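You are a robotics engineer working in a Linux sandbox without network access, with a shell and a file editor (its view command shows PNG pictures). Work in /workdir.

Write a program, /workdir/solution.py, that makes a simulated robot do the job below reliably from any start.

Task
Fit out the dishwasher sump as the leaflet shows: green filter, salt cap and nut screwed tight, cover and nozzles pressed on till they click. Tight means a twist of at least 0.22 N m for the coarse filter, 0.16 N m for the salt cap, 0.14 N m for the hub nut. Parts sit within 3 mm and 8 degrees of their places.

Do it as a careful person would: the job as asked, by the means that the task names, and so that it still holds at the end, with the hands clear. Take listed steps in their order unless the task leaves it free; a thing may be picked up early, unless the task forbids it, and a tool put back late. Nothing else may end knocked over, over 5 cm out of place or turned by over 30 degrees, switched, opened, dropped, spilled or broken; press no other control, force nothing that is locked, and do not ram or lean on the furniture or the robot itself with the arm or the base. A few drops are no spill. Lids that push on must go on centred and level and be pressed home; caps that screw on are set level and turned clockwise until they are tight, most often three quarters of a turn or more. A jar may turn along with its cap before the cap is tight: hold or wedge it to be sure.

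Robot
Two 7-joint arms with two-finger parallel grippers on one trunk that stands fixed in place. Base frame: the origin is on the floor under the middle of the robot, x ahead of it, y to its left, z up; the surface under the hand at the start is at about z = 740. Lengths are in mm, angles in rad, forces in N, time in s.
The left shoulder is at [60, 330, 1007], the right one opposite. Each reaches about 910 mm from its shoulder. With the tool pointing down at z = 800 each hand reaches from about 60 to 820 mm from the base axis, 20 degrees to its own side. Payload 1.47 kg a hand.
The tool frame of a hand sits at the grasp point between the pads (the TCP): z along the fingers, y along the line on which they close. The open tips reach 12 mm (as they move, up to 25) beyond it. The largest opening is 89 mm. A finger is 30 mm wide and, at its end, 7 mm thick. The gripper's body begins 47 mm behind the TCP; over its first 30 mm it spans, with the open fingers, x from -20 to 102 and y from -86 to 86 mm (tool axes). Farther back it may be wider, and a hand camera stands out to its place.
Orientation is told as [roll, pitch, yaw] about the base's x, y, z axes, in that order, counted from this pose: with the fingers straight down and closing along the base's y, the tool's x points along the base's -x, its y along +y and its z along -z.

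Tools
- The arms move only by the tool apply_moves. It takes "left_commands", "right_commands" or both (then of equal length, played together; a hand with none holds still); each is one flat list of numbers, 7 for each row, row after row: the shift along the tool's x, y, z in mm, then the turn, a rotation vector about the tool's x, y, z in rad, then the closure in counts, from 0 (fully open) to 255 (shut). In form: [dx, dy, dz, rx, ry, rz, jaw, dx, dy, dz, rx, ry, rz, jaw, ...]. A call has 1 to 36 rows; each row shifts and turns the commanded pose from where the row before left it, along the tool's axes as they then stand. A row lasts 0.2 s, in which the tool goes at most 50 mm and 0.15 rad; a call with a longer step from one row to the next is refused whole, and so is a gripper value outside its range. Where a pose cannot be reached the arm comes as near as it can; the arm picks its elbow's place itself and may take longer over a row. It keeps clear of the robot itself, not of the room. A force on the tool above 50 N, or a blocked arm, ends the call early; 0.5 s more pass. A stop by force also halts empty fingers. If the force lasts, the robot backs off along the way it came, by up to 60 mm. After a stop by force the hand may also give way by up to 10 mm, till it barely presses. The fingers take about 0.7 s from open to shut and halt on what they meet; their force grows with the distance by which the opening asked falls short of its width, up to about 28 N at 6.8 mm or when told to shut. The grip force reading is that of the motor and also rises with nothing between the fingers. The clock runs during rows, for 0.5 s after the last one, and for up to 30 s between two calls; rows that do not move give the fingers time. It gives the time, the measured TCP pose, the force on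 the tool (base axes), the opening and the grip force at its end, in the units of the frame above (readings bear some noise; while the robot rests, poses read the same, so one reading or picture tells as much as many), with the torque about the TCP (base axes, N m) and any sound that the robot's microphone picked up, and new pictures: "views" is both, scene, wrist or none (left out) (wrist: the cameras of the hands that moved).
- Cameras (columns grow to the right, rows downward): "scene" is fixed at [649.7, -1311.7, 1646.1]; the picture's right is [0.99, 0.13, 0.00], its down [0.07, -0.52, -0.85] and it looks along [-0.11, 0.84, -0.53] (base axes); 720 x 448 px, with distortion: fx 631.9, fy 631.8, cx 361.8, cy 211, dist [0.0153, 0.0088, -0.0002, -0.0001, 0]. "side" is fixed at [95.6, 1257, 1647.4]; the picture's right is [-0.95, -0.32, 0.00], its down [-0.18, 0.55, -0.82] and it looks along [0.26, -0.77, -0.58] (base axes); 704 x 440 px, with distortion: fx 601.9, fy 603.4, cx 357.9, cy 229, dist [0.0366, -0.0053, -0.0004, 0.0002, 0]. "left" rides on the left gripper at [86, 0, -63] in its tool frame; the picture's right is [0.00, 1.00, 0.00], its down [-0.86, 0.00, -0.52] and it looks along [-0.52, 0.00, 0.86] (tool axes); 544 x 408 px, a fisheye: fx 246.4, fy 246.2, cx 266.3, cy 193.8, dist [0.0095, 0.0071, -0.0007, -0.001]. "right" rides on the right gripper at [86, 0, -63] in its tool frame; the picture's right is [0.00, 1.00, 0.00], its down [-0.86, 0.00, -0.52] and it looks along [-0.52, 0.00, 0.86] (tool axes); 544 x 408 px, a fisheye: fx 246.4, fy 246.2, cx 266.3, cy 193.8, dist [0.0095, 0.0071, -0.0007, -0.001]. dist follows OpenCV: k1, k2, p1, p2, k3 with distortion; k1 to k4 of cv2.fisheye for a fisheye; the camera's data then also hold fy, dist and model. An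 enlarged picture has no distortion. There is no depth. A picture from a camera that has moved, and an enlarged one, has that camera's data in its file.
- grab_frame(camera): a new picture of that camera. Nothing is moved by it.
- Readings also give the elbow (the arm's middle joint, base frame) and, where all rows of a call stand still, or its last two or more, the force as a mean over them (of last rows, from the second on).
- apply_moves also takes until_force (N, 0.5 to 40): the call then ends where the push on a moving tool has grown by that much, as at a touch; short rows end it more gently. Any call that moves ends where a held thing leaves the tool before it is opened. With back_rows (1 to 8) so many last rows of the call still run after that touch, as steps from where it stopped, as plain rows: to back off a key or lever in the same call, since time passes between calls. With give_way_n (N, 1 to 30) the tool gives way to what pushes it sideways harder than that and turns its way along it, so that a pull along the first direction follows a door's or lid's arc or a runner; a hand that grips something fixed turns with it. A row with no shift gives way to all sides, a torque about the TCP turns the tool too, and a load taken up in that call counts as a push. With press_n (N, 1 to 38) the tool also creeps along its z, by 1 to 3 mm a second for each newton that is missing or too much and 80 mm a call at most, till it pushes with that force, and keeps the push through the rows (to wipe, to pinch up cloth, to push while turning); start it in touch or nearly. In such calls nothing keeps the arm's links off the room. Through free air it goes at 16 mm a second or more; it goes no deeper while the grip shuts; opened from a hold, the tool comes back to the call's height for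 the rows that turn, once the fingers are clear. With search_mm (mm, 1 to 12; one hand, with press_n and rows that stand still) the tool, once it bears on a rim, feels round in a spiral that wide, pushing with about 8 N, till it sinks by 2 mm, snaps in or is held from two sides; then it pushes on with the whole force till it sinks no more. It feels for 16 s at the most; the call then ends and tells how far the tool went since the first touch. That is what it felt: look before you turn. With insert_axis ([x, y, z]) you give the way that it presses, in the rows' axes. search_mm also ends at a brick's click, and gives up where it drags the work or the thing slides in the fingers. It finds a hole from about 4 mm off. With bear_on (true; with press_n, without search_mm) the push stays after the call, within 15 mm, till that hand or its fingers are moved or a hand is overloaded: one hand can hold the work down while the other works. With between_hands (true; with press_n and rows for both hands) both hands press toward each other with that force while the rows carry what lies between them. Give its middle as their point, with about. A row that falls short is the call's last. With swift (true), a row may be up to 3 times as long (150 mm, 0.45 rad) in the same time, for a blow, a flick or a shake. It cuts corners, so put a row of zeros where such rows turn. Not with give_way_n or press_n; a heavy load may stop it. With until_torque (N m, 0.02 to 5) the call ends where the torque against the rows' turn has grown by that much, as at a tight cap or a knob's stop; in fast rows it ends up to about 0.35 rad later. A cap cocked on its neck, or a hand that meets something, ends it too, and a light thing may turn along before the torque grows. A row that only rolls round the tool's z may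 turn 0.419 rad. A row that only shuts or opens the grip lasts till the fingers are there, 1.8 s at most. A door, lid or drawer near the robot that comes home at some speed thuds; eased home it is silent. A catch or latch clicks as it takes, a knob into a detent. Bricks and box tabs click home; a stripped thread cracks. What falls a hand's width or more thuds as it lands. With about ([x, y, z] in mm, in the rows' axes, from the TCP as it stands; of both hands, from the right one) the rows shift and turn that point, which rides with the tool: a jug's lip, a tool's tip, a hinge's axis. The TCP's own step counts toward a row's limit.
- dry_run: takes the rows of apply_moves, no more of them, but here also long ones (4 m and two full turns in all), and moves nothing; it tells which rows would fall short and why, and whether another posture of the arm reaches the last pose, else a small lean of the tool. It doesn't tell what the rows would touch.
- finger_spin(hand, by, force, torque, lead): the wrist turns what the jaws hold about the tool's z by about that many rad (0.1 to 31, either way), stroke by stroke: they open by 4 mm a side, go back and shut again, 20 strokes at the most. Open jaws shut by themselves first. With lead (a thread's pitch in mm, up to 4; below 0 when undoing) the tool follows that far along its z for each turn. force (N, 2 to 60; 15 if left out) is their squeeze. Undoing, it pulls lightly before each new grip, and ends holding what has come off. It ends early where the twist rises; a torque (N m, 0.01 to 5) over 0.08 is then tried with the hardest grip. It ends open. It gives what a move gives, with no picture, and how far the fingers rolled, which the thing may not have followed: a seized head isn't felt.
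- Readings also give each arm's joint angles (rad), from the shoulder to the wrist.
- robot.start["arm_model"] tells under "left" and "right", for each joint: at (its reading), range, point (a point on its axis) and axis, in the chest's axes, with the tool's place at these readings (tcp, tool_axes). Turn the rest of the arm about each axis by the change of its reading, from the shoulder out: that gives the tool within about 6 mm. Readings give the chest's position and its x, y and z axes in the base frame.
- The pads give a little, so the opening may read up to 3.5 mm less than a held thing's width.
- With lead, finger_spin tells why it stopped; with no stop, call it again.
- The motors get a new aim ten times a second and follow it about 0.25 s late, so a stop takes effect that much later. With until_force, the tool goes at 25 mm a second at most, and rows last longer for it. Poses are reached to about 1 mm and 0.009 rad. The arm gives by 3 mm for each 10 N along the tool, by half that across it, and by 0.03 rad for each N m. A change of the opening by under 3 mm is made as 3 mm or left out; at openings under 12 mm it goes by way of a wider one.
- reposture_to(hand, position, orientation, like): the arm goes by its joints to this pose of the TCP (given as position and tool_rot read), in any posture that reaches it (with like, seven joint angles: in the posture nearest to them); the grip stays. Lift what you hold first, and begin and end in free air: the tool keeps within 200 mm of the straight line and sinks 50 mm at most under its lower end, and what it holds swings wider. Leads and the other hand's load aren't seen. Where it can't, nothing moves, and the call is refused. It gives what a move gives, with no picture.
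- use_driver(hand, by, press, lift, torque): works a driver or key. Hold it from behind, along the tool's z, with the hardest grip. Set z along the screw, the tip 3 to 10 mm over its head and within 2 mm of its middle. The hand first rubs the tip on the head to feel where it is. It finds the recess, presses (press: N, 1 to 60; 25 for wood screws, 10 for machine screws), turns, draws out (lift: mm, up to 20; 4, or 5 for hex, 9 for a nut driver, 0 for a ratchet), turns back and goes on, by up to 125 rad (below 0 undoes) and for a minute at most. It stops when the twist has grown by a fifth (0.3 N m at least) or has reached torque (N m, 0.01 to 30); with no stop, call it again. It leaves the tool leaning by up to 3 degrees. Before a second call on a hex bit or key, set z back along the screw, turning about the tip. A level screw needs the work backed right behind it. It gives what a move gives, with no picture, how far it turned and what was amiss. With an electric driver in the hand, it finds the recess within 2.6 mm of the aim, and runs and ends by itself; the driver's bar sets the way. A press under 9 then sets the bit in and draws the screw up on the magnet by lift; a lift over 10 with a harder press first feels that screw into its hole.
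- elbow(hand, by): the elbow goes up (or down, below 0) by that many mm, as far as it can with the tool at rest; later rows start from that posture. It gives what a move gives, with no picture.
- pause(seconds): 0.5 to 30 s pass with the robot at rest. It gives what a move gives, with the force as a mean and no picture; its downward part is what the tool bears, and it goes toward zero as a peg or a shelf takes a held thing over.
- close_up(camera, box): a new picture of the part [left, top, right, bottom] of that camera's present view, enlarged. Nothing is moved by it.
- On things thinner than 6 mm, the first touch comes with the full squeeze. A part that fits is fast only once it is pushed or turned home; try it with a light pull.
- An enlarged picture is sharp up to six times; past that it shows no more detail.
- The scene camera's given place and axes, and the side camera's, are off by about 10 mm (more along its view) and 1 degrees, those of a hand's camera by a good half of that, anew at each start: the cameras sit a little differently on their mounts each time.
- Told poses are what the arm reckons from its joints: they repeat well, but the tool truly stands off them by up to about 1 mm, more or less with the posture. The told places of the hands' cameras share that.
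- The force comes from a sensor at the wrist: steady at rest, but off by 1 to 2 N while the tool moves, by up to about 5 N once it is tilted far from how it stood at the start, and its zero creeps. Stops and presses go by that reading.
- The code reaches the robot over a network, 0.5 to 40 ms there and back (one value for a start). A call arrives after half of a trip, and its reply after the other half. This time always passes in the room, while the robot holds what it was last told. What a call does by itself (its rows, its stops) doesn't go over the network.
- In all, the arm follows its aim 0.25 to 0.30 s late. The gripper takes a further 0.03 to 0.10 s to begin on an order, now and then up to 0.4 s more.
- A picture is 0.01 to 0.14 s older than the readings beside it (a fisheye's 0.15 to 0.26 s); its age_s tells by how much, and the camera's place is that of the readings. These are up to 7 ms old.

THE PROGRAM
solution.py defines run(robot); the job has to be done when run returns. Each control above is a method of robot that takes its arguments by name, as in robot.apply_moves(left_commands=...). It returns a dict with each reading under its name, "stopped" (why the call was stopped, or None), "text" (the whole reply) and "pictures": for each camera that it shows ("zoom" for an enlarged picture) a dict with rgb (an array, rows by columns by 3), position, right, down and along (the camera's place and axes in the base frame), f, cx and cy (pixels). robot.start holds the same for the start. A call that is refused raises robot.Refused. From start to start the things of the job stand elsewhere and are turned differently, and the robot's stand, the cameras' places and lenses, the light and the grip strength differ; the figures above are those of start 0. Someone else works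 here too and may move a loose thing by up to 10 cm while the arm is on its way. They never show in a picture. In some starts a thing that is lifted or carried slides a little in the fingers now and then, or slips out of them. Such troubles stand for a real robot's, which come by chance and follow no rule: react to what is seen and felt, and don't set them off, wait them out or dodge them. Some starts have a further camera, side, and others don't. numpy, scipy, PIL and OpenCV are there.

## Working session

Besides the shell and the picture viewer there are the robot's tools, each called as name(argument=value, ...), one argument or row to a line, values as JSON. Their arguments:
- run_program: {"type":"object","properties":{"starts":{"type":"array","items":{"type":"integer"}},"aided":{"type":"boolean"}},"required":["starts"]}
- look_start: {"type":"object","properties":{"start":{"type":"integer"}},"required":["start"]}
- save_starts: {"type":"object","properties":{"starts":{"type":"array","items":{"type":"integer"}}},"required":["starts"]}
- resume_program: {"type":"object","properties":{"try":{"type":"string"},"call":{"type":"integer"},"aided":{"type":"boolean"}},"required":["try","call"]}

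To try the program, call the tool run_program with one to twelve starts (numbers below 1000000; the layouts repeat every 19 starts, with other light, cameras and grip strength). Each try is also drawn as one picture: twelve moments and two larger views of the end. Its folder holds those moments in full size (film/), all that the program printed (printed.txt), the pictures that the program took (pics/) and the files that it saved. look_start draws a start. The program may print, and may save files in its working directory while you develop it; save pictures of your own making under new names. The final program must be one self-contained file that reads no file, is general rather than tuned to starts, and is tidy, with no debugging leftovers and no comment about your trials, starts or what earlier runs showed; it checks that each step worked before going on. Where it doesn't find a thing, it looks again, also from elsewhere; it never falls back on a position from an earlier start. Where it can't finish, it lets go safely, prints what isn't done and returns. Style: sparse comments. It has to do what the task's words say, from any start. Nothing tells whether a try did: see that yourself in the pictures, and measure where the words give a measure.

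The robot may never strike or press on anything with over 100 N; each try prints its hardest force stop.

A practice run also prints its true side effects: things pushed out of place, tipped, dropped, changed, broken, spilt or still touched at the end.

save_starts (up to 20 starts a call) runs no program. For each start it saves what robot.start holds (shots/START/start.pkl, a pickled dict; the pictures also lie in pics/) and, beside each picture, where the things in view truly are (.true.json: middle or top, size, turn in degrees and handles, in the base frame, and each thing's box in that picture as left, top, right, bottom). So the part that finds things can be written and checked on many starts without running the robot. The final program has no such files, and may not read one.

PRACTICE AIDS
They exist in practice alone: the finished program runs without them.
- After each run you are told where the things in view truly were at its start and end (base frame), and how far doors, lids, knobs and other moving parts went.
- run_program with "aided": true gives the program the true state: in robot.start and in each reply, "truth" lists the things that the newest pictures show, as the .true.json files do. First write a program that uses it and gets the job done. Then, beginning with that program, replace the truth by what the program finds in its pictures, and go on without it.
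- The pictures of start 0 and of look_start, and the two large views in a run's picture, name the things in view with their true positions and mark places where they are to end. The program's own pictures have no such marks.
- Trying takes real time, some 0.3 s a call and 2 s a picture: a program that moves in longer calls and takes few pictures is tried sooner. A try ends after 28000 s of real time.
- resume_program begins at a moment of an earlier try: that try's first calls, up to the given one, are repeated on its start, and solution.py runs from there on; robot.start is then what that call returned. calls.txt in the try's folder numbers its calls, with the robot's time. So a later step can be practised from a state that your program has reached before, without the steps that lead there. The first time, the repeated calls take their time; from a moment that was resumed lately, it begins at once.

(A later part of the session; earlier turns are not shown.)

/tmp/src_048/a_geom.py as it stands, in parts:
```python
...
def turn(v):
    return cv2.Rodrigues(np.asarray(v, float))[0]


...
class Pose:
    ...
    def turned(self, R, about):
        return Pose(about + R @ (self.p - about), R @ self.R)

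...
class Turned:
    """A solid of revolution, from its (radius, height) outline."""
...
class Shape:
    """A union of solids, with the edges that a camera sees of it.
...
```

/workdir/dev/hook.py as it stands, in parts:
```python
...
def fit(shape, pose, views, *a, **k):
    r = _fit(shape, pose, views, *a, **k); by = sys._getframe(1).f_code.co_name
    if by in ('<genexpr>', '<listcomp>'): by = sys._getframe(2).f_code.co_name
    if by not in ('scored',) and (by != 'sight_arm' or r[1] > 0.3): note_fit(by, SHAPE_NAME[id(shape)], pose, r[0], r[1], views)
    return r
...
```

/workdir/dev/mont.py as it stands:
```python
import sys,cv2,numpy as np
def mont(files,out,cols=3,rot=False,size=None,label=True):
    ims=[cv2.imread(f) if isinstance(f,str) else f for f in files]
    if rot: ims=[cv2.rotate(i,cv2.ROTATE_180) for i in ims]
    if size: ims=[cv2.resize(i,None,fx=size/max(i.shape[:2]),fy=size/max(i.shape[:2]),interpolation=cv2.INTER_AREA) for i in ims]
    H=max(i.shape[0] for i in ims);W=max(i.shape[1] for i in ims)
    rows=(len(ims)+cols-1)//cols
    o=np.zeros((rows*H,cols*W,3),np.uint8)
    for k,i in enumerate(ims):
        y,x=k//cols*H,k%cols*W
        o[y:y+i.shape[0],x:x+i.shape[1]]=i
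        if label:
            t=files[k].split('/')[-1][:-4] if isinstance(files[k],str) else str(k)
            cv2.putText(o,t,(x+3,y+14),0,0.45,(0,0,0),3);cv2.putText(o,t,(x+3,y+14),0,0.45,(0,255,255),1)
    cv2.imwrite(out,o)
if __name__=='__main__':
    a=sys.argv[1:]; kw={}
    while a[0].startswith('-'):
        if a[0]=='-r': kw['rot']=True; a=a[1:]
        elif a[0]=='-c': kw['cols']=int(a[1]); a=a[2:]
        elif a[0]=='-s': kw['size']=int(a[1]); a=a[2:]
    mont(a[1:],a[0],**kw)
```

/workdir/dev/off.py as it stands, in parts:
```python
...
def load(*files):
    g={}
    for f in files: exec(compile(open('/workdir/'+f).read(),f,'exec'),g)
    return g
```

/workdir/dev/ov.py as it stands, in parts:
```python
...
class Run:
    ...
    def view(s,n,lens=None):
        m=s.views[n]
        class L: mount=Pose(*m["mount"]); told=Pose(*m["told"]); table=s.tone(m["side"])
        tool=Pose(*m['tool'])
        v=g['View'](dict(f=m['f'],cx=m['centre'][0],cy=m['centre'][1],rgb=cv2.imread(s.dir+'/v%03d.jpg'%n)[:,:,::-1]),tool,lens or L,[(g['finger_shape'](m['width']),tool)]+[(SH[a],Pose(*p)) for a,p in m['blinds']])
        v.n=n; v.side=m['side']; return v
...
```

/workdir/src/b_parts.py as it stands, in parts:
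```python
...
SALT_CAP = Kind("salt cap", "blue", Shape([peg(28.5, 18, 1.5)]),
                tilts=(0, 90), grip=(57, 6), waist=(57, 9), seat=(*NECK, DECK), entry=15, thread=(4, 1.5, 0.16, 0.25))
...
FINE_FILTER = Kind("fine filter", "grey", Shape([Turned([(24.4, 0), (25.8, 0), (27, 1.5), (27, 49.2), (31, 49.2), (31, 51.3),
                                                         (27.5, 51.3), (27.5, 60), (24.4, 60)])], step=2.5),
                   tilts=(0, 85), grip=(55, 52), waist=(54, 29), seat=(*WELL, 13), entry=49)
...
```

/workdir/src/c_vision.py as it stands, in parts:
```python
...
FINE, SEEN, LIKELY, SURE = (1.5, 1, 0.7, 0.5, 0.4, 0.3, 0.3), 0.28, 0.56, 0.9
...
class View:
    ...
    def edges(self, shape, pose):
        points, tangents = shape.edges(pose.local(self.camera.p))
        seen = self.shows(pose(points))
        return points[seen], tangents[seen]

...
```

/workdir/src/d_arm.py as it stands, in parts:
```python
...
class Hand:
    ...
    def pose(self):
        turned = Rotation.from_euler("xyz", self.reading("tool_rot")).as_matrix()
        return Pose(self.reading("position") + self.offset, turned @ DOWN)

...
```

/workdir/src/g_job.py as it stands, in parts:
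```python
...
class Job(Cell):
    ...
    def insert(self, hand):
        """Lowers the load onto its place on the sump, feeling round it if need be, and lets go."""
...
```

View /tmp/m.png

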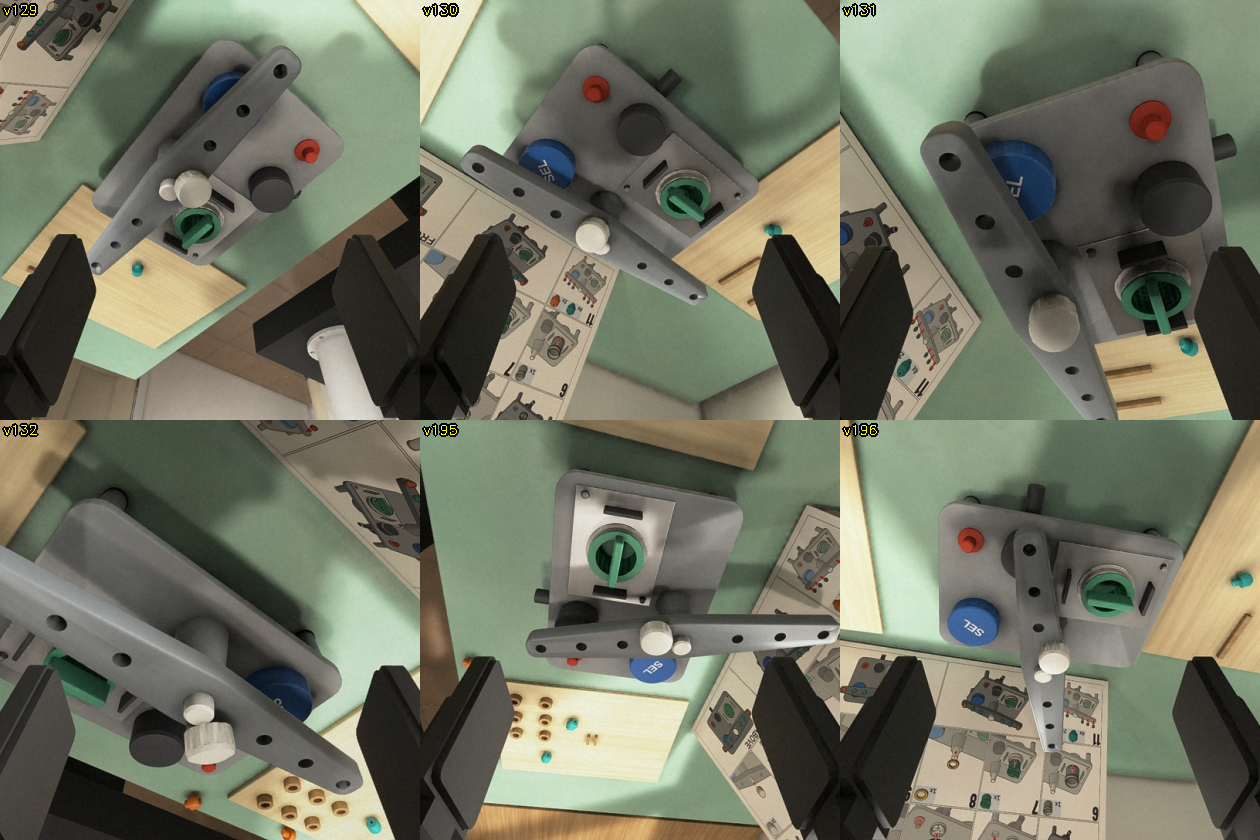

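View /workdir/runs/057_start142/film.png

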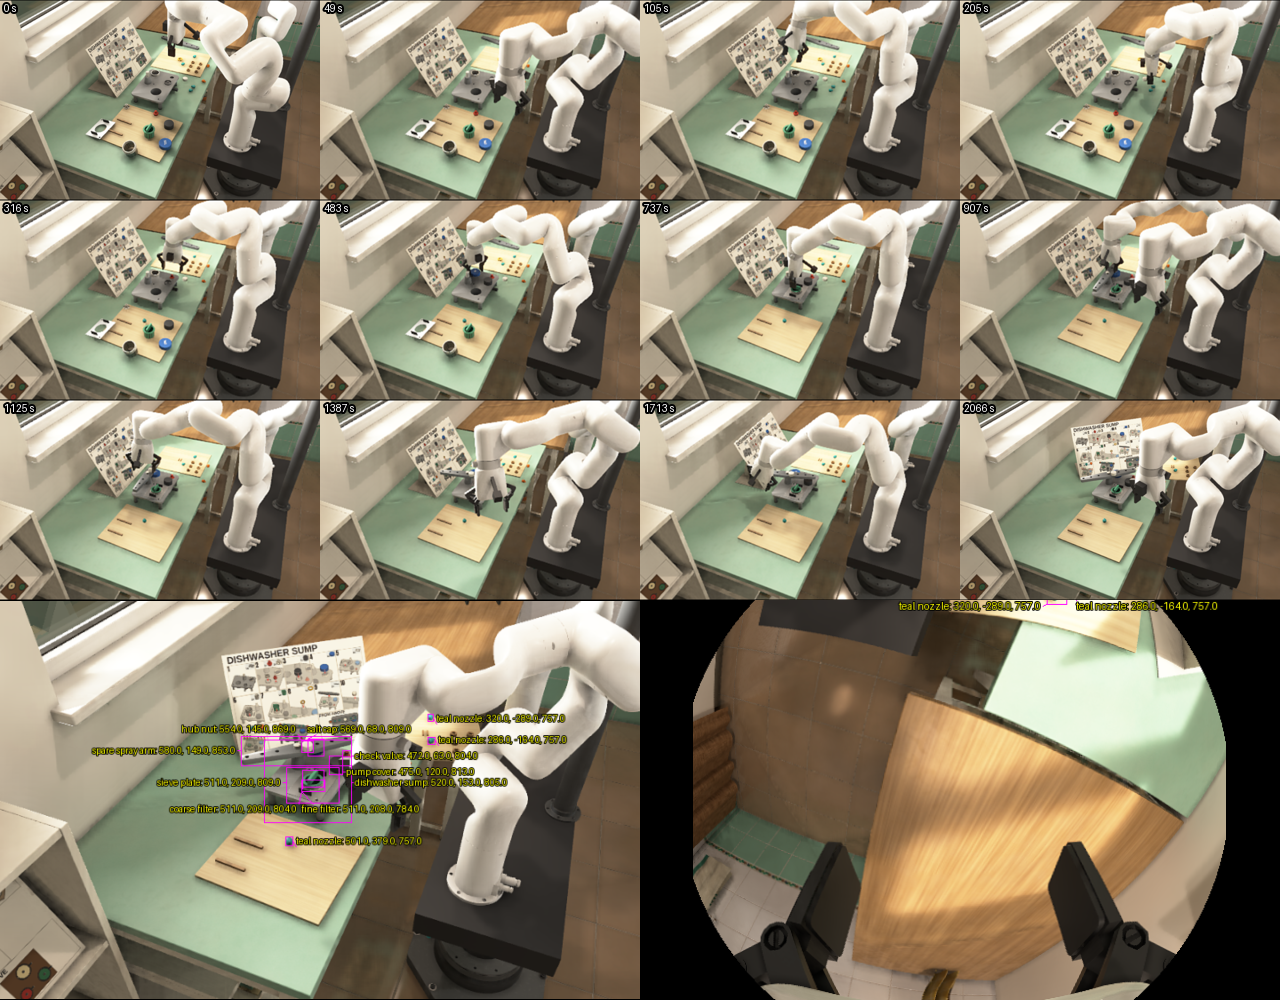

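```bash
cd /workdir && sed -n 1,140p src/d_arm.py; grep -n "study right hub nut" -A8 runs/057_start142/log.txt | grep "repos\|apply" | cut -c1-120 | head -30; cat dev/st.py
```

```text
# ---------------------------------------------------------------- arms, grippers and their cameras

OPEN, PAD, STANDOFF = 88.7, 15.0, 30.0
MAST = np.array([-100.0, 0.0, 0.0])


class Setback(Exception):
    """A step that went wrong and may be tried again."""


class Refusal(Setback):
    """A move for which there was no way."""


def reach(width):
    """How far the fingertips stand beyond the TCP."""
    return float(np.interp(width, [0, 8, 19, 33, 47, 61, 75, OPEN], [24, 24.6, 25, 24.6, 23.1, 20.4, 17.1, 12]))


def gripper_boxes(width):
    """(low corner, high corner) of the boxes that make up a gripper, fingers first, in the tool frame."""
    tip, inner = reach(width), width / 2
    knuckle = float(np.interp(width, [0, 18, 47, OPEN], [54, 62, 75, 88]))
    side = [((-PAD, inner, tip - 12), (PAD, inner + 7, tip)),
            ((-PAD, inner, tip - 46), (PAD, inner + 13, tip - 12)),
            ((-PAD, inner + 3, tip - 62), (PAD, inner + 30, tip - 42)),
            ((-9, inner + 3, tip - 100), (9, knuckle, tip - 52))]
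    fingers = [box for (x0, y0, z0), (x1, y1, z1) in side
               for box in (((x0, y0, z0), (x1, y1, z1)), ((x0, -y1, z0), (x1, -y0, z1)))]
    return np.array(fingers + [((-22, -53, -75), (29, 53, -44)), ((-38, -53, -160), (38, 53, -75)),
                               ((-59, -30, -120), (-30, 30, -78)), ((70, -18, -100), (112, 18, -45)),
                               ((30, -12, -132), (90, 12, -90))], float)


@functools.lru_cache(None)
def gripper_points(width):
    """Points over the faces of a gripper: a fine net on its fingers, and a coarse one on the rest."""
    def net(boxes, step):
        points = []
        for low, high in boxes:
            grid = np.stack(np.meshgrid(*(np.linspace(a, b, int((b - a) / step) + 2) for a, b in zip(low, high))), -1)
            points.append(grid[((grid == low) | (grid == high)).any(-1)])
        return np.concatenate(points)

    boxes = gripper_boxes(width)
    return net(boxes[:4], 3), net(boxes[4:], 10)


def tool_down(yaw, lean=0.0):
    return turn(yaw * Z) @ turn(lean * Y) @ DOWN


def finger_shape(width, margin=1.5):
    return Shape([block((low + high)[:2] / 2, (high - low)[:2] + 2 * margin, low[2], high[2] + margin)
                  for low, high in gripper_boxes(width)[:10]], step=50)


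class Chain:
    """An arm's kinematics, for many postures at a time."""

    def __init__(self, model, chest):
        self.at, (self.low, self.high) = np.array(model["at"]), np.array(model["range"]).T
        self.axes, self.points = unit(np.array(model["axis"]) @ chest.R.T), chest(model["point"])
        self.tool = chest @ Pose(model["tcp"], Rotation.from_matrix(np.array(model["tool_axes"]).T).as_matrix())
        self.sense = np.sign(self.axes[0, 2])
        self.crosses = [np.cross(np.eye(3), axis) for axis in self.axes]

    def forward(self, q):
        R, t = np.tile(np.eye(3), (len(q), 1, 1)), np.zeros((len(q), 3))
        points, axes = np.zeros((2, len(q), 7, 3))
        turns = (q - self.at)[:, :, None, None]
        for i, K in enumerate(self.crosses):
            points[:, i], axes[:, i] = R @ self.points[i] + t, R @ self.axes[i]
            R = R @ (np.eye(3) + np.sin(turns[:, i]) * K + (1 - np.cos(turns[:, i])) * (K @ K))
            t = points[:, i] - R @ self.points[i]
        return R @ self.tool.p + t, R @ self.tool.R, points, axes

    def solve(self, places, turns, q, swivel=0.05):
        """Postures near q for these tool poses; NaN where there is none."""
        q, live = np.array(q, float), np.flatnonzero(~np.isnan(q).any(1))
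        ease = np.array([1, 1, swivel, 1, 1, 1, 1])
        for _ in range(24):
            if not len(live):
                break
            p, R, points, axes = self.forward(q[live])
            error = np.c_[(places[live] - p) / 300, Rotation.from_matrix(turns[live] @ R.transpose(0, 2, 1)).as_rotvec()]
            J = np.concatenate([np.cross(axes, p[:, None] - points) / 300, axes], 2) * ease[:, None]
            step = (J @ np.linalg.solve(J.transpose(0, 2, 1) @ J + 1e-4 * np.eye(6), error[..., None]))[..., 0] * ease
            q[live] += step / np.maximum(1, np.abs(step).max(1, keepdims=True) / 0.5)
            live = live[np.abs(error).max(1) > 2e-3]
        q[live] = np.nan
        return q

    def near(self, poses, q):
        places, turns = np.array([pose.p for pose in poses]), np.array([pose.R for pose in poses])
        return self.solve(places, turns, np.broadcast_to(q, (len(poses), 7)))

    def stops(self, start, goal, depth=3):
        """Postures by way of which the joints go to the goal while the tool keeps near a straight line."""
        places, turns = self.forward(np.linspace(start, goal, 9))[:2]
        straight = np.linspace(places[0], places[-1], 9)
        if depth and (np.linalg.norm(places - straight, axis=1).max() > 70 or (straight - places)[:, 2].max() > 20):
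            middle = self.near([Pose(straight[4], turns[4])], (start + goal) / 2)
            if self.slack(middle)[0] > 0.05:
                return self.stops(start, middle[0], depth - 1) + self.stops(middle[0], goal, depth - 1)
        return [goal]

    def limbs(self, q):
        """Points along the middle of the arm, from the elbow to the gripper."""
        places, turns, points, _ = self.forward(q)
        wrist = np.stack([places - behind * turns[:, :, 2] for behind in (240, 195)], 1)
        return np.concatenate([np.linspace(points[:, 3], points[:, 5], 6, axis=1), wrist], 1)

    def carry(self, q, points):
        """Where these points of the tool frame are in each posture."""
        places, turns = self.forward(q)[:2]
        return points @ turns.transpose(0, 2, 1) + places[:, None]

    def slack(self, q):
        """The least room to a joint limit, a stretched elbow or a straight wrist, in rad."""
        room = np.minimum(q - self.low, self.high - q).min(1)
        return np.nan_to_num(np.min([room, q[:, 3] - 0.62, q[:, 5]], 0), nan=-1)

    def postures(self, poses, margin=0.12):
        """A roomy posture for each tool pose, with the elbow up if that will do; NaN where there is none."""
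        places, turns = np.array([pose.p for pose in poses]), np.array([pose.R for pose in poses])
        wrists = places - 230 * turns[:, :, 2] - self.points[0]
        found, best = np.full((len(poses), 7), np.nan), np.full(len(poses), margin)
        for swivel, roll in itertools.product((0.0, 0.5, -0.5, 1.0, -1.0), (0.0, 1.7, -1.7)):
            todo = np.flatnonzero((best < 0.3) & (np.linalg.norm(wrists, axis=1) < 730))
            if not len(todo):
                break
            q = np.tile([0, 0.6, swivel, 1.9, roll, 1.2, 0], (len(todo), 1))
            q[:, 0] = self.sense * np.arctan2(wrists[todo, 1], wrists[todo, 0]) - swivel
            M = self.forward(q)[1].transpose(0, 2, 1) @ turns[todo]
            q[:, 6] = self.sense * np.arctan2(M[:, 1, 0] - M[:, 0, 1], M[:, 0, 0] + M[:, 1, 1])
            q = wrap(self.solve(places[todo], turns[todo], q))
            slack = self.slack(q)
788- 731  917.1       . r repos 0  [412.3 -28.7 822.7] F [1.4 0.5 0.1] Tz 0.0 w 88.3 
789- 734  919.4       . r apply 2  [412.1 -28.7 848.3] F [ 1.2  0.1 -0.1] Tz 0.0 w 88.3 
790- 735  921.9       . r repos 0  [429.1  -7.  848. ] F [1.3 0.5 0.2] Tz 0.0 w 88.3 
791- 736  922.8       . r apply 2  [429.5  -6.6 823.3] F [1.3 0.6 0.4] Tz 0.0 w 88.7 
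885- 840 1069.0       . r repos 0  [ 811.4 -231.2  947.1] F [1.7 1.3 0.5] Tz -0.03 w 88.3 
886- 841 1070.3       . r apply 3  [ 814.8 -231.5  870.1] F [ 1.8  1.1 -0.9] Tz -0.04 w 88.3 
887- 844 1074.2       . r repos 0  [ 855.1 -245.4  887.7] F [1.9 0.9 0.4] Tz -0.03 w 88.3 
933- 880 1135.3       . l repos 0  [ 392.3  274.1 1008.1] F [ 0.6 -0.8 -0.5] Tz 0.01 w 88.7 
934- 881 1137.2       . l repos 0  [ 250.1  520.2 1059.9] F [ 0.9 -0.7 -0.2] Tz 0.01 w 88.7 
935- 882 1139.1       . r repos 0  [ 442.6 -296.7  948.7] F [1.6 1.2 0.6] Tz -0.03 w 88.3 
936- 883 1141.7       . r repos 0  [633.9 -74.  836. ] F [1.3 1.2 0.9] Tz -0.02 w 88.3 
937- 886 1146.3       . r repos 0  [656.1 -57.1 835.9] F [1.6 1.5 0.8] Tz -0.03 w 88.3 
982- 947 1226.7       . r repos 0  [ 851.1 -215.4 1006.2] F [1.9 0.6 0.9] Tz -0.03 w 88.3 
983- 948 1228.6       . r apply 6  [ 851.  -215.   830.8] F [2.  0.3 0.5] Tz 0.01 w 88.3 
984- 951 1231.8       . r apply 3  [ 851.  -215.   931.7] F [2.2 0.6 0.9] Tz -0.02 w 88.3 
985- 952 1234.1       . r repos 0  [ 787.7 -233.8  931.5] F [2.4 0.2 0.9] Tz 0.01 w 88.3 
986- 953 1235.4       . r apply 3  [ 788.  -233.9  845.2] F [2.1 0.4 0.6] Tz 0.0 w 88.3 
1143-1107 1479.0       . l repos 0  [554.2 633.7 884. ] F [ 1.2 -2.2  0.1] Tz 0.11 w 88.7 
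1144-1108 1480.9       . l repos 0  [453.5 595.5 941.4] F [ 1.6 -1.7  0.3] Tz 0.07 w 88.7 
1145-1109 1482.5       . l repos 0  [ 249.7  520.  1059.9] F [ 0.1 -0.5  0.1] Tz 0.0 w 88.7 
1146-1110 1485.6       . r repos 0  [ 551.9 -382.4  974.1] F [1.4 0.8 1.2] Tz -0.06 w 88.3 
1147-1111 1488.0       . r repos 0  [ 851.3 -243.7  886.7] F [1.8 0.7 1. ] Tz -0.03 w 88.3 
1148-1114 1491.9       . r repos 0  [ 810.6 -229.6  870.8] F [1.7 0.9 0.7] Tz -0.03 w 88.3 
1230-1206 1644.7       . r repos 0  [ 706.1 -174.2  828.3] F [1.5 1.6 0.7] Tz 0.07 w 88.3 
1231-1209 1648.3       . r repos 0  [ 731.6 -198.1  880.5] F [1.2 0.5 0.8] Tz -0.02 w 88.3 
1237-1212 1654.3       . r repos 0  [ 491.1 -359.3  970.9] F [1.  0.7 0.9] Tz -0.03 w 88.3 
1376-1353 1897.9       . l repos 0  [ 427.9  333.7 1032.5] F [ 0.3 -0.7 -0.2] Tz 0.01 w 88.7 
1377-1354 1901.4       . l repos 0  [ 249.7  519.8 1059.8] F [ 0.4 -0.8 -0.2] Tz 0.0 w 88.7 
1378-1355 1903.7       . r repos 0  [ 449.5 -403.7  950.5] F [1.3 1.5 0.8] Tz -0.06 w 88.3 
1379-1356 1906.2       . r repos 0  [ 646.4 -287.1  840.3] F [1.4 0.9 0.9] Tz -0.05 w 88.3 
from ov import *
np.set_printoptions(precision=1,suppress=True,linewidth=200)
def job(name,k=-1):
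    r=Run(name); s=r.states[k]
    class Rb: start=r.start
    J=g['Job'](Rb); J.table=s['table']; J.room=s.get('room',740); J.unknown=740
    J.things=[g['Thing'](KINDS[n],Pose(*p)) for n,p,_,_ in s['things']]
    for t,(_,_,b,lost) in zip(J.things,s['things']): t.base,t.lost=None if b is None else J.things[b],lost
    for h,(told,mount,offset,jaw) in zip(J.hands,s['hands']): h.lens.mount=Pose(*mount)
    return r,J
def topview(J,out,stances=(),box=(150,950,-700,700),scale=1):
    t=J.terrain().plain; im=cv2.applyColorMap(np.clip((t-735)*1.7,0,255).astype(np.uint8),cv2.COLORMAP_TURBO)
    for s in stances:
        for P in np.concatenate(s.nets()): im[int(P[0]-120),int(P[1]+800)]=255
    im=im[box[0]-120:box[1]-120,box[2]+800:box[3]+800][::-1,::-1]
    cv2.imwrite(out,cv2.resize(im,None,fx=scale,fy=scale,interpolation=cv2.INTER_NEAREST))
globals().update({k:v for k,v in g.items() if not k.startswith('__') and k not in ('run',)})
def layout(n):
    st,table,things=pickle.load(open('/workdir/dev/lay%d.pkl'%n,'rb'))
    class Rb: start=st
    J=Job(Rb); J.table=table; J.unknown=740; J.things=[Thing(KINDS[k],Pose(p,R)) for k,p,R in things]
    return J
```

```bash
cd /workdir && python3 - <<'E'
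import json,glob
for f in sorted(glob.glob('shots/9/pics/*.true.json'))[:4]:
    d=json.load(open(f))
    L=d if isinstance(d,list) else d.get('things',d)
    for t in L:
        s=json.dumps(t)
        if 'leaflet' in s or 'board' in s: print(f[-22:],s[:300])
E
cat > /tmp/leaf.py <<'E'
import pickle,glob,json,numpy as np
T={}
for n in range(19):
    for f in glob.glob('shots/%d/pics/*.true.json'%n):
        d=json.load(open(f)); L=d if isinstance(d,list) else d.get('things',d)
        for t in L:
            if 'leaflet' in json.dumps(t): T[n]=t
print(len(T), list(T.items())[:1])
for f in sorted(glob.glob('runs/05[037]_start*/dev.pkl')):
    n=int(f.split('start')[1].split('/')[0]); s=pickle.load(open(f,'rb'))['states'][0]
    p,R=[t[1] for t in s['things'] if t[0]=='leaflet'][0]
    print(n,n%19,p.round(),round(np.degrees(np.arctan2(R[1,0],R[0,0]))))
E
python3 /tmp/leaf.py
```

```text
0 []
108 13 [838.  16. 740.] -3
109 14 [727.  91. 740.] 11
110 15 [698. 146. 740.] -3
111 16 [768. -80. 740.] -3
112 17 [784. -86. 740.] -5
113 18 [760. -72. 740.] -3
116 2 [736.  74. 740.] 1
117 3 [682.  48. 740.] 7
118 4 [830. -41. 740.] 4
119 5 [ 650. -105.  740.] -8
120 6 [634.  38. 740.] 2
121 7 [792.   4. 740.] 2
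122 8 [700.  32. 740.] -3
123 9 [706.  62. 740.] -3
124 10 [680. -69. 740.] 4
125 11 [746. -76. 740.] -5
142 9 [706.  68. 740.] -3
143 10 [682. -74. 740.] 2
144 11 [738. -74. 740.] -5
145 12 [716.  48. 740.] -5
146 13 [838.   2. 740.] -3
147 14 [737.  87. 740.] 11
148 15 [694. 146. 740.] -3
149 16 [ 772. -101.  740.] -1
```

```bash
cd /workdir && for s in 146 149 147; do echo "# $s"; awk '/DROPPED (fine filter|salt cap|pump cover)/{f=1} f' runs/057_start$s/log.txt | grep "DROPPED\|fit#.* \(study\|pick\|check_grip\|search\|spot\)\|SETBACK\|sink" | cut -c1-170 | head -19; done
```

```text
# 146
 514  741.5   DROPPED fine filter f 0.82 [577.96  60.76 904.05] tilt 2.1>31 yaw 44.6
 515  742.9   ! SETBACK in insert the fine filter slipped from the fingers
 534  779.7     fit#93 spot fine filter v [93] score 0.88 [565.14 171.42 727.19] tilt 8.4>105 yaw 89.9 moved [-10.    -0.31 -13.13] [-8.11  4.69 89.91]
 534  779.7     fit#94 spot fine filter v [92] score 0.09 [582.96 265.84 776.88] tilt 89.5>49 yaw -0.5 moved [-1.42 -1.47 -0.85] [-38.61  83.17  38.04]
 534  779.7     fit#95 spot fine filter v [93, 92] score 0.42 [605.91 187.29 746.77] tilt 10.9>-103 yaw -92.6 moved [-1.36 -0.22  6.23] [ 10.13   6.68 -92.43]
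 534  779.7     fit#96 spot fine filter v [93] score 0.58 [599.37  63.35 801.92] tilt 8.6>142 yaw 2.4 moved [5.84 2.09 1.34] [-5.39 -6.69  2.12]
 534  779.7     fit#97 spot fine filter v [92, 93] score 0.46 [550.42  63.23 801.59] tilt 2.8>-53 yaw -1.8 moved [ 1.33 -3.97  1.3 ] [ 2.26  1.73 -1.88]
 540  789.0     fit#98 study fine filter v [94, 95] score 0.51 [566.68 173.08 728.91] tilt 7.3>104 yaw 93.3 moved [1.77 1.14 1.8 ] [0.89 0.89 3.25]
 540  789.0     fit#99 study fine filter v [94, 95] score 0.51 [591.88 193.62 767.1 ] tilt 87.1>-142 yaw 167.3 moved [ 4.16 -0.38 11.74] [-39.91 -84.34  99.56]
 540  789.0     fit#100 study fine filter v [94, 95] score 0.61 [570.99 175.46 737.84] tilt 1.7>152 yaw -5.6 moved [ 6.22  0.18 10.96] [  8.63  -6.92 -95.32]
 547  798.8     fit#102 pick fine filter v [96] score 0.40 [570.62 176.02 739.3 ] tilt 0.4>79 yaw -6.0 moved [ 0.49  0.47 -0.2 ] [-0.24  0.11 -0.28]
 552  804.0     fit#103 check_grip fine filter v [97] score 0.52 [571.23 174.99 773.75] tilt 2.0>108 yaw -6.3 moved [ 0.44 -0.66  0.53] [-1.46 -0.69 -0.3 ]
 557  811.0     fit#104 check_grip fine filter v [98] score 0.56 [550.45 -42.71 824.62] tilt 0.4>44 yaw -65.2 moved [ 0.   -0.09  0.2 ] [-0.18  0.22 -0.  ]
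 573  823.3     sink 5 N: at +39.8 felt [-0.5  0.8  6.7] 
 588  835.4     sink 5 N: at +39.8 felt [-1.1  0.5  6.6] 
 604  848.3     sink 5 N: at +39.8 felt [-1.3  0.2  7.7] 
 616  858.0     sink 5 N: at +47.1 felt [0.7 1.5 6. ] 
 627  866.7     sink 5 N: at +48.0 felt [-1.2  0.6  6.2] 
 637  874.6     sink 5 N: at +47.9 felt [-1.5  0.8  6.4] 
# 149
 458  619.9   DROPPED salt cap f 0.44 [490.36 -89.58 857.97] tilt 0.4>-143 yaw 96.3
 459  621.2   ! SETBACK in insert the salt cap slipped from the fingers
 474  643.5     fit#93 spot salt cap v [95, 96] score 1.07 [391.76 -77.59 739.4 ] tilt 9.7>89 yaw 95.8 moved [-2.23  3.93 -0.73] [-7.2   8.14 95.43]
 474  643.5     fit#94 spot salt cap v [95, 96] score 0.70 [380.98 -74.89 765.57] tilt 96.4>-148 yaw 36.5 moved [ 3.41  2.35 15.56] [ 115.69   33.88 -103.72]
 474  643.5     fit#95 spot salt cap v [95, 96] score 0.01 [ 471.53 -188.35  768.27] tilt 81.4>74 yaw 75.0 moved [ 0.  10.2 20.6] [-51.86  69.2   60.49]
 480  653.6     fit#96 study salt cap v [97, 98] score 1.10 [391.34 -74.86 742.06] tilt 0.1>-77 yaw 90.0 moved [-0.43  1.2   2.79] [ 9.7  -0.57 -5.7 ]
 487  666.1     fit#98 pick salt cap v [99] score 0.45 [391.97 -73.85 739.19] tilt 0.6>-78 yaw 89.5 moved [ 0.61  0.9  -0.09] [ 0.66  0.1  -0.16]
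 492  671.3     fit#99 check_grip salt cap v [100] score 0.56 [391.33 -72.46 774.35] tilt 4.4>-50 yaw 88.1 moved [ 0.38  0.91 -0.07] [ 2.63  2.75 -1.37]
 497  676.1     fit#100 check_grip salt cap v [101] score 0.57 [ 608.44 -169.66  836.56] tilt 1.5>21 yaw 78.3 moved [-0.03 -0.27  0.26] [-0.66  1.68 -0.13]
 506  682.4     sink 5 N: at +9.4 felt [-0.4 -0.3  6.8] 
 515  689.2     sink 5 N: at +9.2 felt [-0.5  0.   6.5] 
 526  697.4     sink 5 N: at +9.0 felt [-0.4 -0.2  6.7] 
 535  704.2     sink 5 N: at +9.2 felt [-0.4 -0.3  6.3] 
 547  713.3     sink 5 N: at +9.3 felt [-1.  -0.6  8. ] 
 556  720.1     sink 5 N: at +9.4 felt [-0.1 -0.3  5.9] 
 567  728.3     sink 5 N: at +9.4 felt [-0.7 -0.4  6.4] 
 579  738.9     sink 5 N: at +8.9 felt [-0.6  0.5  6.6] 
 589  748.0     sink 5 N: at +9.1 felt [-0.8 -0.3  6.3] 
 601  757.0     sink 5 N: at +9.4 felt [-0.6 -0.1  6.5] 
# 147
 248  357.1   DROPPED pump cover f 0.72 [476.16 104.9  860.26] tilt 0.0>-37 yaw 150.9
 249  358.3   ! SETBACK in insert the pump cover slipped from the fingers
 263  375.5     fit#54 spot pump cover v [56] score 0.74 [618.33 403.11 766.77] tilt 84.7>31 yaw 62.3 moved [9.05 7.44 7.42] [-20.21  83.3   27.39]
 263  375.5     fit#55 spot pump cover v [55, 56] score 0.45 [701.69  80.11 761.49] tilt 60.4>1 yaw 6.8 moved [ 2.56  2.3  15.15] [ 0.99 60.41  3.51]
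 263  375.5     fit#56 spot pump cover v [55, 56] score 0.53 [471.63 274.65 775.69] tilt 114.8>-94 yaw 79.3 moved [-3.13 -4.66  9.93] [ 92.25  81.99 -56.25]
 263  375.5     fit#57 spot pump cover v [56] score 0.74 [405.31  82.91 799.12] tilt 2.2>138 yaw 2.4 moved [ 6.97  3.23 -1.07] [-1.49 -1.59  2.35]
 263  375.5     fit#58 spot pump cover v [56, 55] score 0.48 [368.82   0.71 805.4 ] tilt 6.2>-57 yaw -89.5 moved [1.56 1.58 5.14] [  1.43   6.69 -89.3 ]
 263  375.5     fit#59 spot pump cover v [56, 55] score 0.51 [375.68  71.75 827.22] tilt 98.5>-113 yaw 69.8 moved [ 0.81  2.39 12.69] [ 93.27  62.01 -80.84]
 269  385.9     fit#60 study pump cover v [57, 58] score 0.30 [633.38 413.59 759.5 ] tilt 13.2>-126 yaw -0.7 moved [2.68 1.83 3.75] [ 31.1  -88.37 -34.5 ]
 269  385.9     fit#61 study pump cover v [57, 58] score 0.27 [636.42 402.15 785.97] tilt 98.1>99 yaw -16.2 moved [ 5.43  4.93 16.27] [-21.83 -13.17  67.88]
 269  385.9     fit#62 study pump cover v [57, 58] score 0.33 [636.71 416.15 766.59] tilt 17.7>-104 yaw -76.8 moved [ 6.71  3.02 10.57] [ -28.47  -75.22 -101.05]
 331  459.6     fit#63 spot pump cover v [71, 70] score 0.56 [ 710.45 -403.44  757.84] tilt 11.7>-61 yaw -90.0 moved [-2.33  0.32 -7.99] [  3.73  12.47 -89.14]
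 331  459.6     fit#64 spot pump cover v [72, 71, 76] score 0.54 [ 610.35 -168.95  785.61] tilt 95.9>2 yaw -169.3 moved [ 0.77 -0.5   7.54] [-2.5  95.82  0.92]
 331  459.6     fit#65 spot pump cover v [60, 59] score 0.74 [485.28 548.85 745.16] tilt 7.8>94 yaw 90.1 moved [-0.85 -1.46  5.04] [-6.53  5.63 89.94]
 331  459.6     fit#66 spot pump cover v [73, 69, 72] score 0.55 [ 467.52 -383.45  757.43] tilt 21.1>146 yaw 1.8 moved [ 3.79 -0.96 -7.47] [-11.65 -17.54  -0.03]
 331  459.6     fit#67 spot pump cover v [60, 61, 63] score 0.67 [602.07 453.64 745.8 ] tilt 8.4>81 yaw -0.2 moved [ -1.63  -0.56 -14.47] [-8.27  1.3  -0.11]
 331  459.6     fit#68 spot pump cover v [72, 71, 69] score 0.54 [ 621.96 -396.24  759.92] tilt 9.9>65 yaw -0.4 moved [-3.12  1.7  -5.33] [-8.93  4.19 -0.04]
 331  459.6     fit#69 spot pump cover v [61, 60, 62] score 0.59 [705.78 468.14 760.68] tilt 93.9>139 yaw -33.5 moved [ 0.36 -3.69  1.5 ] [-107.47   39.59   99.99]
 331  459.6     fit#70 spot pump cover v [61, 60] score 0.61 [657.16 513.   739.75] tilt 9.9>148 yaw 0.3 moved [ -0.66  -1.85 -10.9 ] [-5.28 -8.41 -0.13]
```

```bash
cd /workdir && ./py dev/mont.py -c 3 -s 420 /tmp/m.png runs/057_start146/v094.jpg runs/057_start146/v095.jpg runs/057_start146/v098.jpg runs/057_start149/v097.jpg runs/057_start149/v098.jpg runs/057_start147/v055.jpg; cat dev/ov.py; cat dev/geo.py | head -50
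```

```text
"""ov.py run out [-c cols] [-s size] items... ; item = fit number (all its views) or vN (bare view) or fN:k"""
import sys; from off import *; import cv2; from mont import mont
SRC=('src/a_geom.py','src/b_parts.py','src/c_vision.py','src/c2_spot.py','src/d_arm.py','src/e_plan.py','src/f_robot.py','src/g_job.py')
g=load(*SRC); Pose=g['Pose']
KINDS={k.name:k for k in g['FIXTURES']+g['STEPS']}; SH={n:k.shape for n,k in KINDS.items()}; SH['socket']=g['SOCKET']
class Run:
    def __init__(s,name):
        s.dir=sorted(glob.glob('/workdir/runs/'+name+'*'))[-1]; s.__dict__.update(pickle.load(open(s.dir+'/dev.pkl','rb'))); s.cache={}
    def tone(s,side):
        if side not in s.cache:
            class V:
                def __init__(v,n): v.rgb=cv2.imread(s.dir+'/v%03d.jpg'%n)[:,:,::-1]
            s.cache[side]=g['table_tone']([V(n) for n,m in enumerate(s.views[:18]) if m['side']==side])
        return s.cache[side]
    def view(s,n,lens=None):
        m=s.views[n]
        class L: mount=Pose(*m["mount"]); told=Pose(*m["told"]); table=s.tone(m["side"])
        tool=Pose(*m['tool'])
        v=g['View'](dict(f=m['f'],cx=m['centre'][0],cy=m['centre'][1],rgb=cv2.imread(s.dir+'/v%03d.jpg'%n)[:,:,::-1]),tool,lens or L,[(g['finger_shape'](m['width']),tool)]+[(SH[a],Pose(*p)) for a,p in m['blinds']])
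        v.n=n; v.side=m['side']; return v
def draw(v,items,text=''):
    im=v.rgb[:,:,::-1].copy()
    for shape,pose in items:
        P,_=v.edges(shape,pose)
        for u in v.project(pose(P)): cv2.circle(im,tuple(int(x) for x in u*16),12,(255,0,255),-1,cv2.LINE_AA,4)
    im=cv2.rotate(im,cv2.ROTATE_180)
    cv2.putText(im,text,(3,14),0,0.5,(0,0,0),3);cv2.putText(im,text,(3,14),0,0.5,(0,255,255),1)
    return im
if __name__=='__main__':
    a=sys.argv[1:]; r=Run(a[0]); out=a[1]; a=a[2:]; kw=dict(cols=4)
    while a[0].startswith('-'):
        kw[{'-c':'cols','-s':'size'}[a[0]]]=int(a[1]); a=a[2:]
    ims=[]
    for it in a:
        if it[0]=='v':
            lo,_,hi=it[1:].partition('-'); ims+=[draw(r.view(n),[],'v%d'%n) for n in range(int(lo),int(hi or lo)+1)]
        else:
            f=r.fits[int(it.split(':')[0])]; vs=f['views'] if ':' not in it else [f['views'][int(it.split(':')[1])]]
            ims+=[draw(r.view(n),[(SH[f['name']],Pose(*f['pose']))],'#%s %s v%d %.2f'%(it,f['by'],n,f['score'])) for n in vs]
    mont(ims,out,label=False,**kw)
# dev: parametrised geometry fitting
import sys,pickle
sys.path.insert(0,'/workdir/src'); sys.path.insert(0,'/workdir/dev')
from a_geom_old import *
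from mont import mont
np.set_printoptions(precision=2,suppress=True,linewidth=200)
CAM_P=np.array([86.,0,-63]); CAM_A=unit([-0.5165,0,0.8563])
MOUNT=Pose(CAM_P,np.c_[Y,np.cross(CAM_A,Y),CAM_A])
class V:
    def __init__(s,e,fix):
        z=e['pic']; s.e=e; s.h=e['h']; s.fix=fix
        Rc=Rotation.from_matrix(np.c_[z['right'],z['down'],z['along']]).as_matrix()
        s.tool=Pose(z["position"],Rc)@MOUNT.inv()
        s.told=Pose(z['position'],Rc)
        s.f=z['f']; s.c=np.array([z['cx'],z['cy']]); s.rgb=z['rgb']
        s.img=cv2.GaussianBlur(np.sqrt(z['rgb'].astype(np.float32)+8)*16,(0,0),0.8)
        s.own=Pose()
    @property
    def cam(s): return s.own@s.tool@MOUNT@s.fix[s.h]
    def proj(s,P):
        q=s.cam.local(P); return s.f*s.fix.get(s.h+'f',1)*q[...,:2]/q[...,2:]+s.c
    def back(s,u,z):
        d=s.cam.R@np.r_[(np.array(u)-s.c)/s.f,1]; return s.cam.p+d*(z-s.cam.p[2])/d[2]
def match(v,P,T,sig):
    u=v.proj(P); t=unit(v.proj(P+0.01*T)-u); n=np.c_[t[:,1],-t[:,0]]
    G=np.stack([((v.proj(P+0.01*e)-u)*n).sum(1)/0.01 for e in np.eye(3)],1)
    sc=np.linalg.norm(G,axis=1)
    K=int(min(60,max(4,2.5*sig*sc.mean()))); ks=np.arange(-K-1,K+2)
    prof=0
    for o in (-2,0,2):
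        m=(u[:,None]+ks[None,:,None]*n[:,None]+o*t[:,None]).astype(np.float32)
        prof=prof+cv2.remap(v.img,m,None,cv2.INTER_LINEAR,borderMode=cv2.BORDER_REPLICATE)/3
    g=np.linalg.norm(prof[:,2:]-prof[:,:-2],axis=2)/2
    pk=(g[:,1:-1]>=g[:,:-2])&(g[:,1:-1]>g[:,2:])
    off=0.5*(g[:,:-2]-g[:,2:])/np.minimum(g[:,:-2]-2*g[:,1:-1]+g[:,2:],-1e-6)
    d=(ks[2:-2]+np.clip(off,-.5,.5))/sc[:,None]; gg=g[:,1:-1]
    st=gg**2/(gg**2+16)*pk
    s=st*np.exp(-d**2/2/sig**2)
    k=s.argmax(1); i=np.arange(len(P))
    ok=(u>5).all(1)&(u<np.array(v.img.shape[1::-1])-5).all(1)
    return d[i,k],s[i,k]*ok,G/sc[:,None]
def draw(v,shape,pose,zoom=1):
    im=cv2.resize(v.rgb[:,:,::-1],None,fx=zoom,fy=zoom,interpolation=cv2.INTER_CUBIC)
    eye=pose.local(v.cam.p); P,T=shape.edges(eye); P=P[~shape.hides(P,eye)]
    for u in v.proj(pose(P)): cv2.circle(im,tuple(int(x) for x in ((u+0.5)*zoom-0.5)*16),14,(255,0,255),-1,cv2.LINE_AA,4)
    return im
def fitgeo(make,par,pose,views,sigs=(3,2,1.2,0.8,0.5,0.4,0.3,0.3,0.3),free=None,dof=(0,1,2,3,4,5),cam=False,own=0,foc=False,prior=1.0):
    par=dict(par); par0=dict(par); names=[k for k in par if free is None or k in free]
    hands=sorted({v.h for v in views}) if cam else []
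    for sig in sigs:
```

View /tmp/m.png

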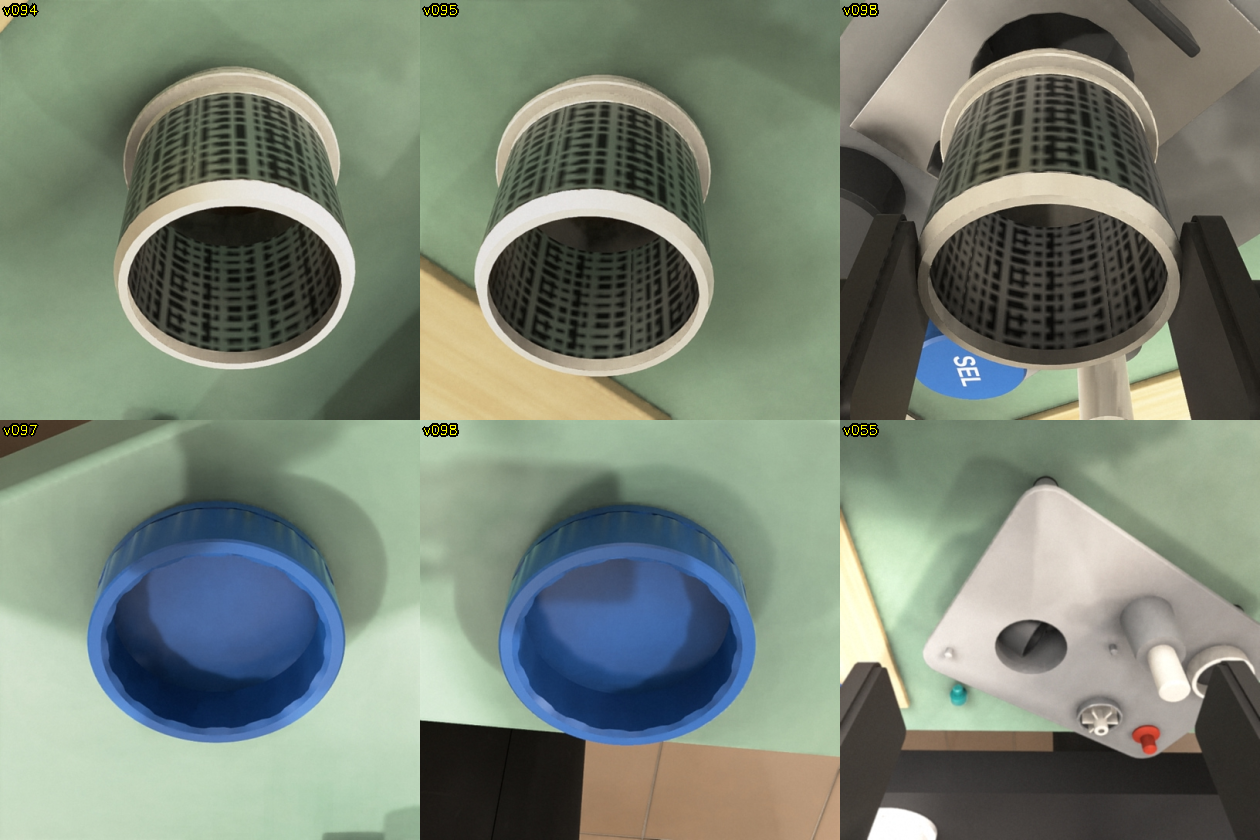

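```bash
cd /workdir && rm -rf /tmp/src_055 && cp -r src /tmp/src_055 && cat dev/ed.py && cat > /tmp/meas.py <<'E'
import sys; sys.path.insert(0,'/workdir/dev')
from st import *
def twin(kind,pose): return pose.turned(turn(np.pi*pose.R[:,0]),pose(kind.shape.centre))
r=Run('057_start149'); f=r.fits[96]; vs=[r.view(n) for n in f['views']]; pose=twin(SALT_CAP,Pose(*f['pose']))
for inner in (23.5,24,24.5,25):
  for depth in (14,15,16):
    for bev in (0.01,1.5):
        sh=Shape([Turned([(0,depth),(inner,depth),(inner,0),(28.5-bev,0),(28.5,bev),(28.5,16.5),(27,18),(0,18)])])
        p,a=fit(sh,pose,vs,(2,)+FINE); n=sum(len(v.edges(sh,p)[0]) for v in vs)
        print(inner,depth,bev,'a %.2f n %d ev %.0f'%(a,n,(a-SEEN)*n),p(sh.centre))
p,a=fit(SALT_CAP.shape,Pose(*f['pose']),vs,(2,)+FINE); n=sum(len(v.edges(SALT_CAP.shape,p)[0]) for v in vs); print('upright',a,n,(a-SEEN)*n)
r=Run('057_start146'); f=r.fits[100]; vs=[r.view(n) for n in f['views']]; pose=twin(FINE_FILTER,Pose(*f['pose']))
for inner in (23,23.5,24,24.4):
  for o,b in ((25.8,1.5),(25.8,3),(25.5,2.2),(26.2,2.2)):
        sh=Shape([Turned([(inner, 0), (o, 0), (27, b), (27, 49.2), (31, 49.2), (31, 51.3),(27.5, 51.3), (27.5, 60), (24.4, 60)])], step=2.5)
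        p,a=fit(sh,pose,vs,(4,3,2)+FINE); n=sum(len(v.edges(sh,p)[0]) for v in vs)
        print(inner,o,b,'a %.2f n %d ev %.0f'%(a,n,(a-SEEN)*n),p(sh.centre))
p,a=fit(FINE_FILTER.shape,Pose(*f['pose']),vs,(2,)+FINE); n=sum(len(v.edges(FINE_FILTER.shape,p)[0]) for v in vs); print('upright',a,n,(a-SEEN)*n)
E
./py /tmp/meas.py
```

```text
def sub(path, old, new):
    path = '/workdir/' + path; s = open(path).read()
    assert s.count(old) == 1, (path, s.count(old), old[:60])
    open(path, 'w').write(s.replace(old, new))
def between(path, a, b, new):
    path = '/workdir/' + path; s = open(path).read()
    assert s.count(a) == 1, (path, s.count(a), a)
    i = s.index(a); j = s.index(b, i) if b else len(s)
    open(path, 'w').write(s[:i] + new + s[j:])
A, B, C, C2, D, E, F, G, H = 'src/a_geom.py src/b_parts.py src/c_vision.py src/c2_spot.py src/d_arm.py src/e_plan.py src/f_robot.py src/g_job.py dev/hook.py'.split()
23.5 14 0.01 a 0.68 n 712 ev 283 [391.4 -74.9 749.5]
23.5 14 1.5 a 0.46 n 691 ev 124 [391.3 -74.8 751. ]
23.5 15 0.01 a 0.68 n 711 ev 284 [391.4 -74.9 749.5]
23.5 15 1.5 a 0.43 n 690 ev 105 [391.2 -74.8 750.9]
23.5 16 0.01 a 0.68 n 711 ev 284 [391.3 -74.9 749.5]
23.5 16 1.5 a 0.44 n 691 ev 109 [391.3 -74.8 750.9]
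24 14 0.01 a 0.72 n 719 ev 320 [391.4 -74.9 749.4]
24 14 1.5 a 0.49 n 694 ev 143 [391.2 -74.9 751. ]
24 15 0.01 a 0.73 n 718 ev 322 [391.3 -74.9 749.4]
24 15 1.5 a 0.49 n 694 ev 149 [391.3 -74.9 751.2]
24 16 0.01 a 0.73 n 717 ev 320 [391.3 -74.9 749.4]
24 16 1.5 a 0.46 n 691 ev 127 [391.3 -74.9 751.2]
24.5 14 0.01 a 0.72 n 721 ev 314 [391.3 -74.9 749.5]
24.5 14 1.5 a 0.50 n 698 ev 153 [391.3 -74.9 751. ]
24.5 15 0.01 a 0.68 n 722 ev 290 [391.4 -74.9 749.5]
24.5 15 1.5 a 0.54 n 698 ev 178 [391.3 -74.9 751. ]
24.5 16 0.01 a 0.68 n 722 ev 290 [391.3 -74.9 749.4]
24.5 16 1.5 a 0.52 n 697 ev 170 [391.3 -74.9 751.1]
25 14 0.01 a 0.67 n 728 ev 283 [391.3 -74.9 749.5]
25 14 1.5 a 0.51 n 704 ev 161 [391.3 -74.9 750.9]
25 15 0.01 a 0.67 n 728 ev 286 [391.3 -74.9 749.5]
25 15 1.5 a 0.52 n 703 ev 168 [391.3 -74.9 750.9]
25 16 0.01 a 0.65 n 727 ev 270 [391.3 -74.9 749.5]
25 16 1.5 a 0.55 n 703 ev 193 [391.3 -74.9 750.9]
upright 0.6354879367670131 472 167.79030615403016
23 25.8 1.5 a 0.44 n 735 ev 118 [572.6 177.1 768.8]
23 25.8 3 a 0.46 n 719 ev 130 [572.5 177.1 768.9]
23 25.5 2.2 a 0.50 n 729 ev 159 [572.8 177.2 769.3]
23 26.2 2.2 a 0.45 n 719 ev 125 [572.6 177.  769.1]
23.5 25.8 1.5 a 0.45 n 737 ev 128 [572.7 177.  769.2]
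23.5 25.8 3 a 0.48 n 723 ev 142 [572.7 177.2 769.3]
23.5 25.5 2.2 a 0.50 n 734 ev 161 [572.8 177.2 769.3]
23.5 26.2 2.2 a 0.46 n 723 ev 128 [572.6 177.  769.2]
24 25.8 1.5 a 0.44 n 742 ev 119 [572.5 177.1 769.3]
24 25.8 3 a 0.48 n 727 ev 149 [572.8 177.3 769.4]
24 25.5 2.2 a 0.49 n 739 ev 157 [572.8 177.2 769.3]
24 26.2 2.2 a 0.47 n 727 ev 136 [572.6 177.1 769.4]
24.4 25.8 1.5 a 0.48 n 743 ev 147 [572.8 177.2 769.4]
24.4 25.8 3 a 0.49 n 731 ev 153 [572.7 177.3 769.4]
24.4 25.5 2.2 a 0.50 n 742 ev 162 [572.8 177.2 769.3]
24.4 26.2 2.2 a 0.48 n 728 ev 143 [572.7 177.2 769.4]
upright 0.41543517175525013 661 89.52264853022032
```

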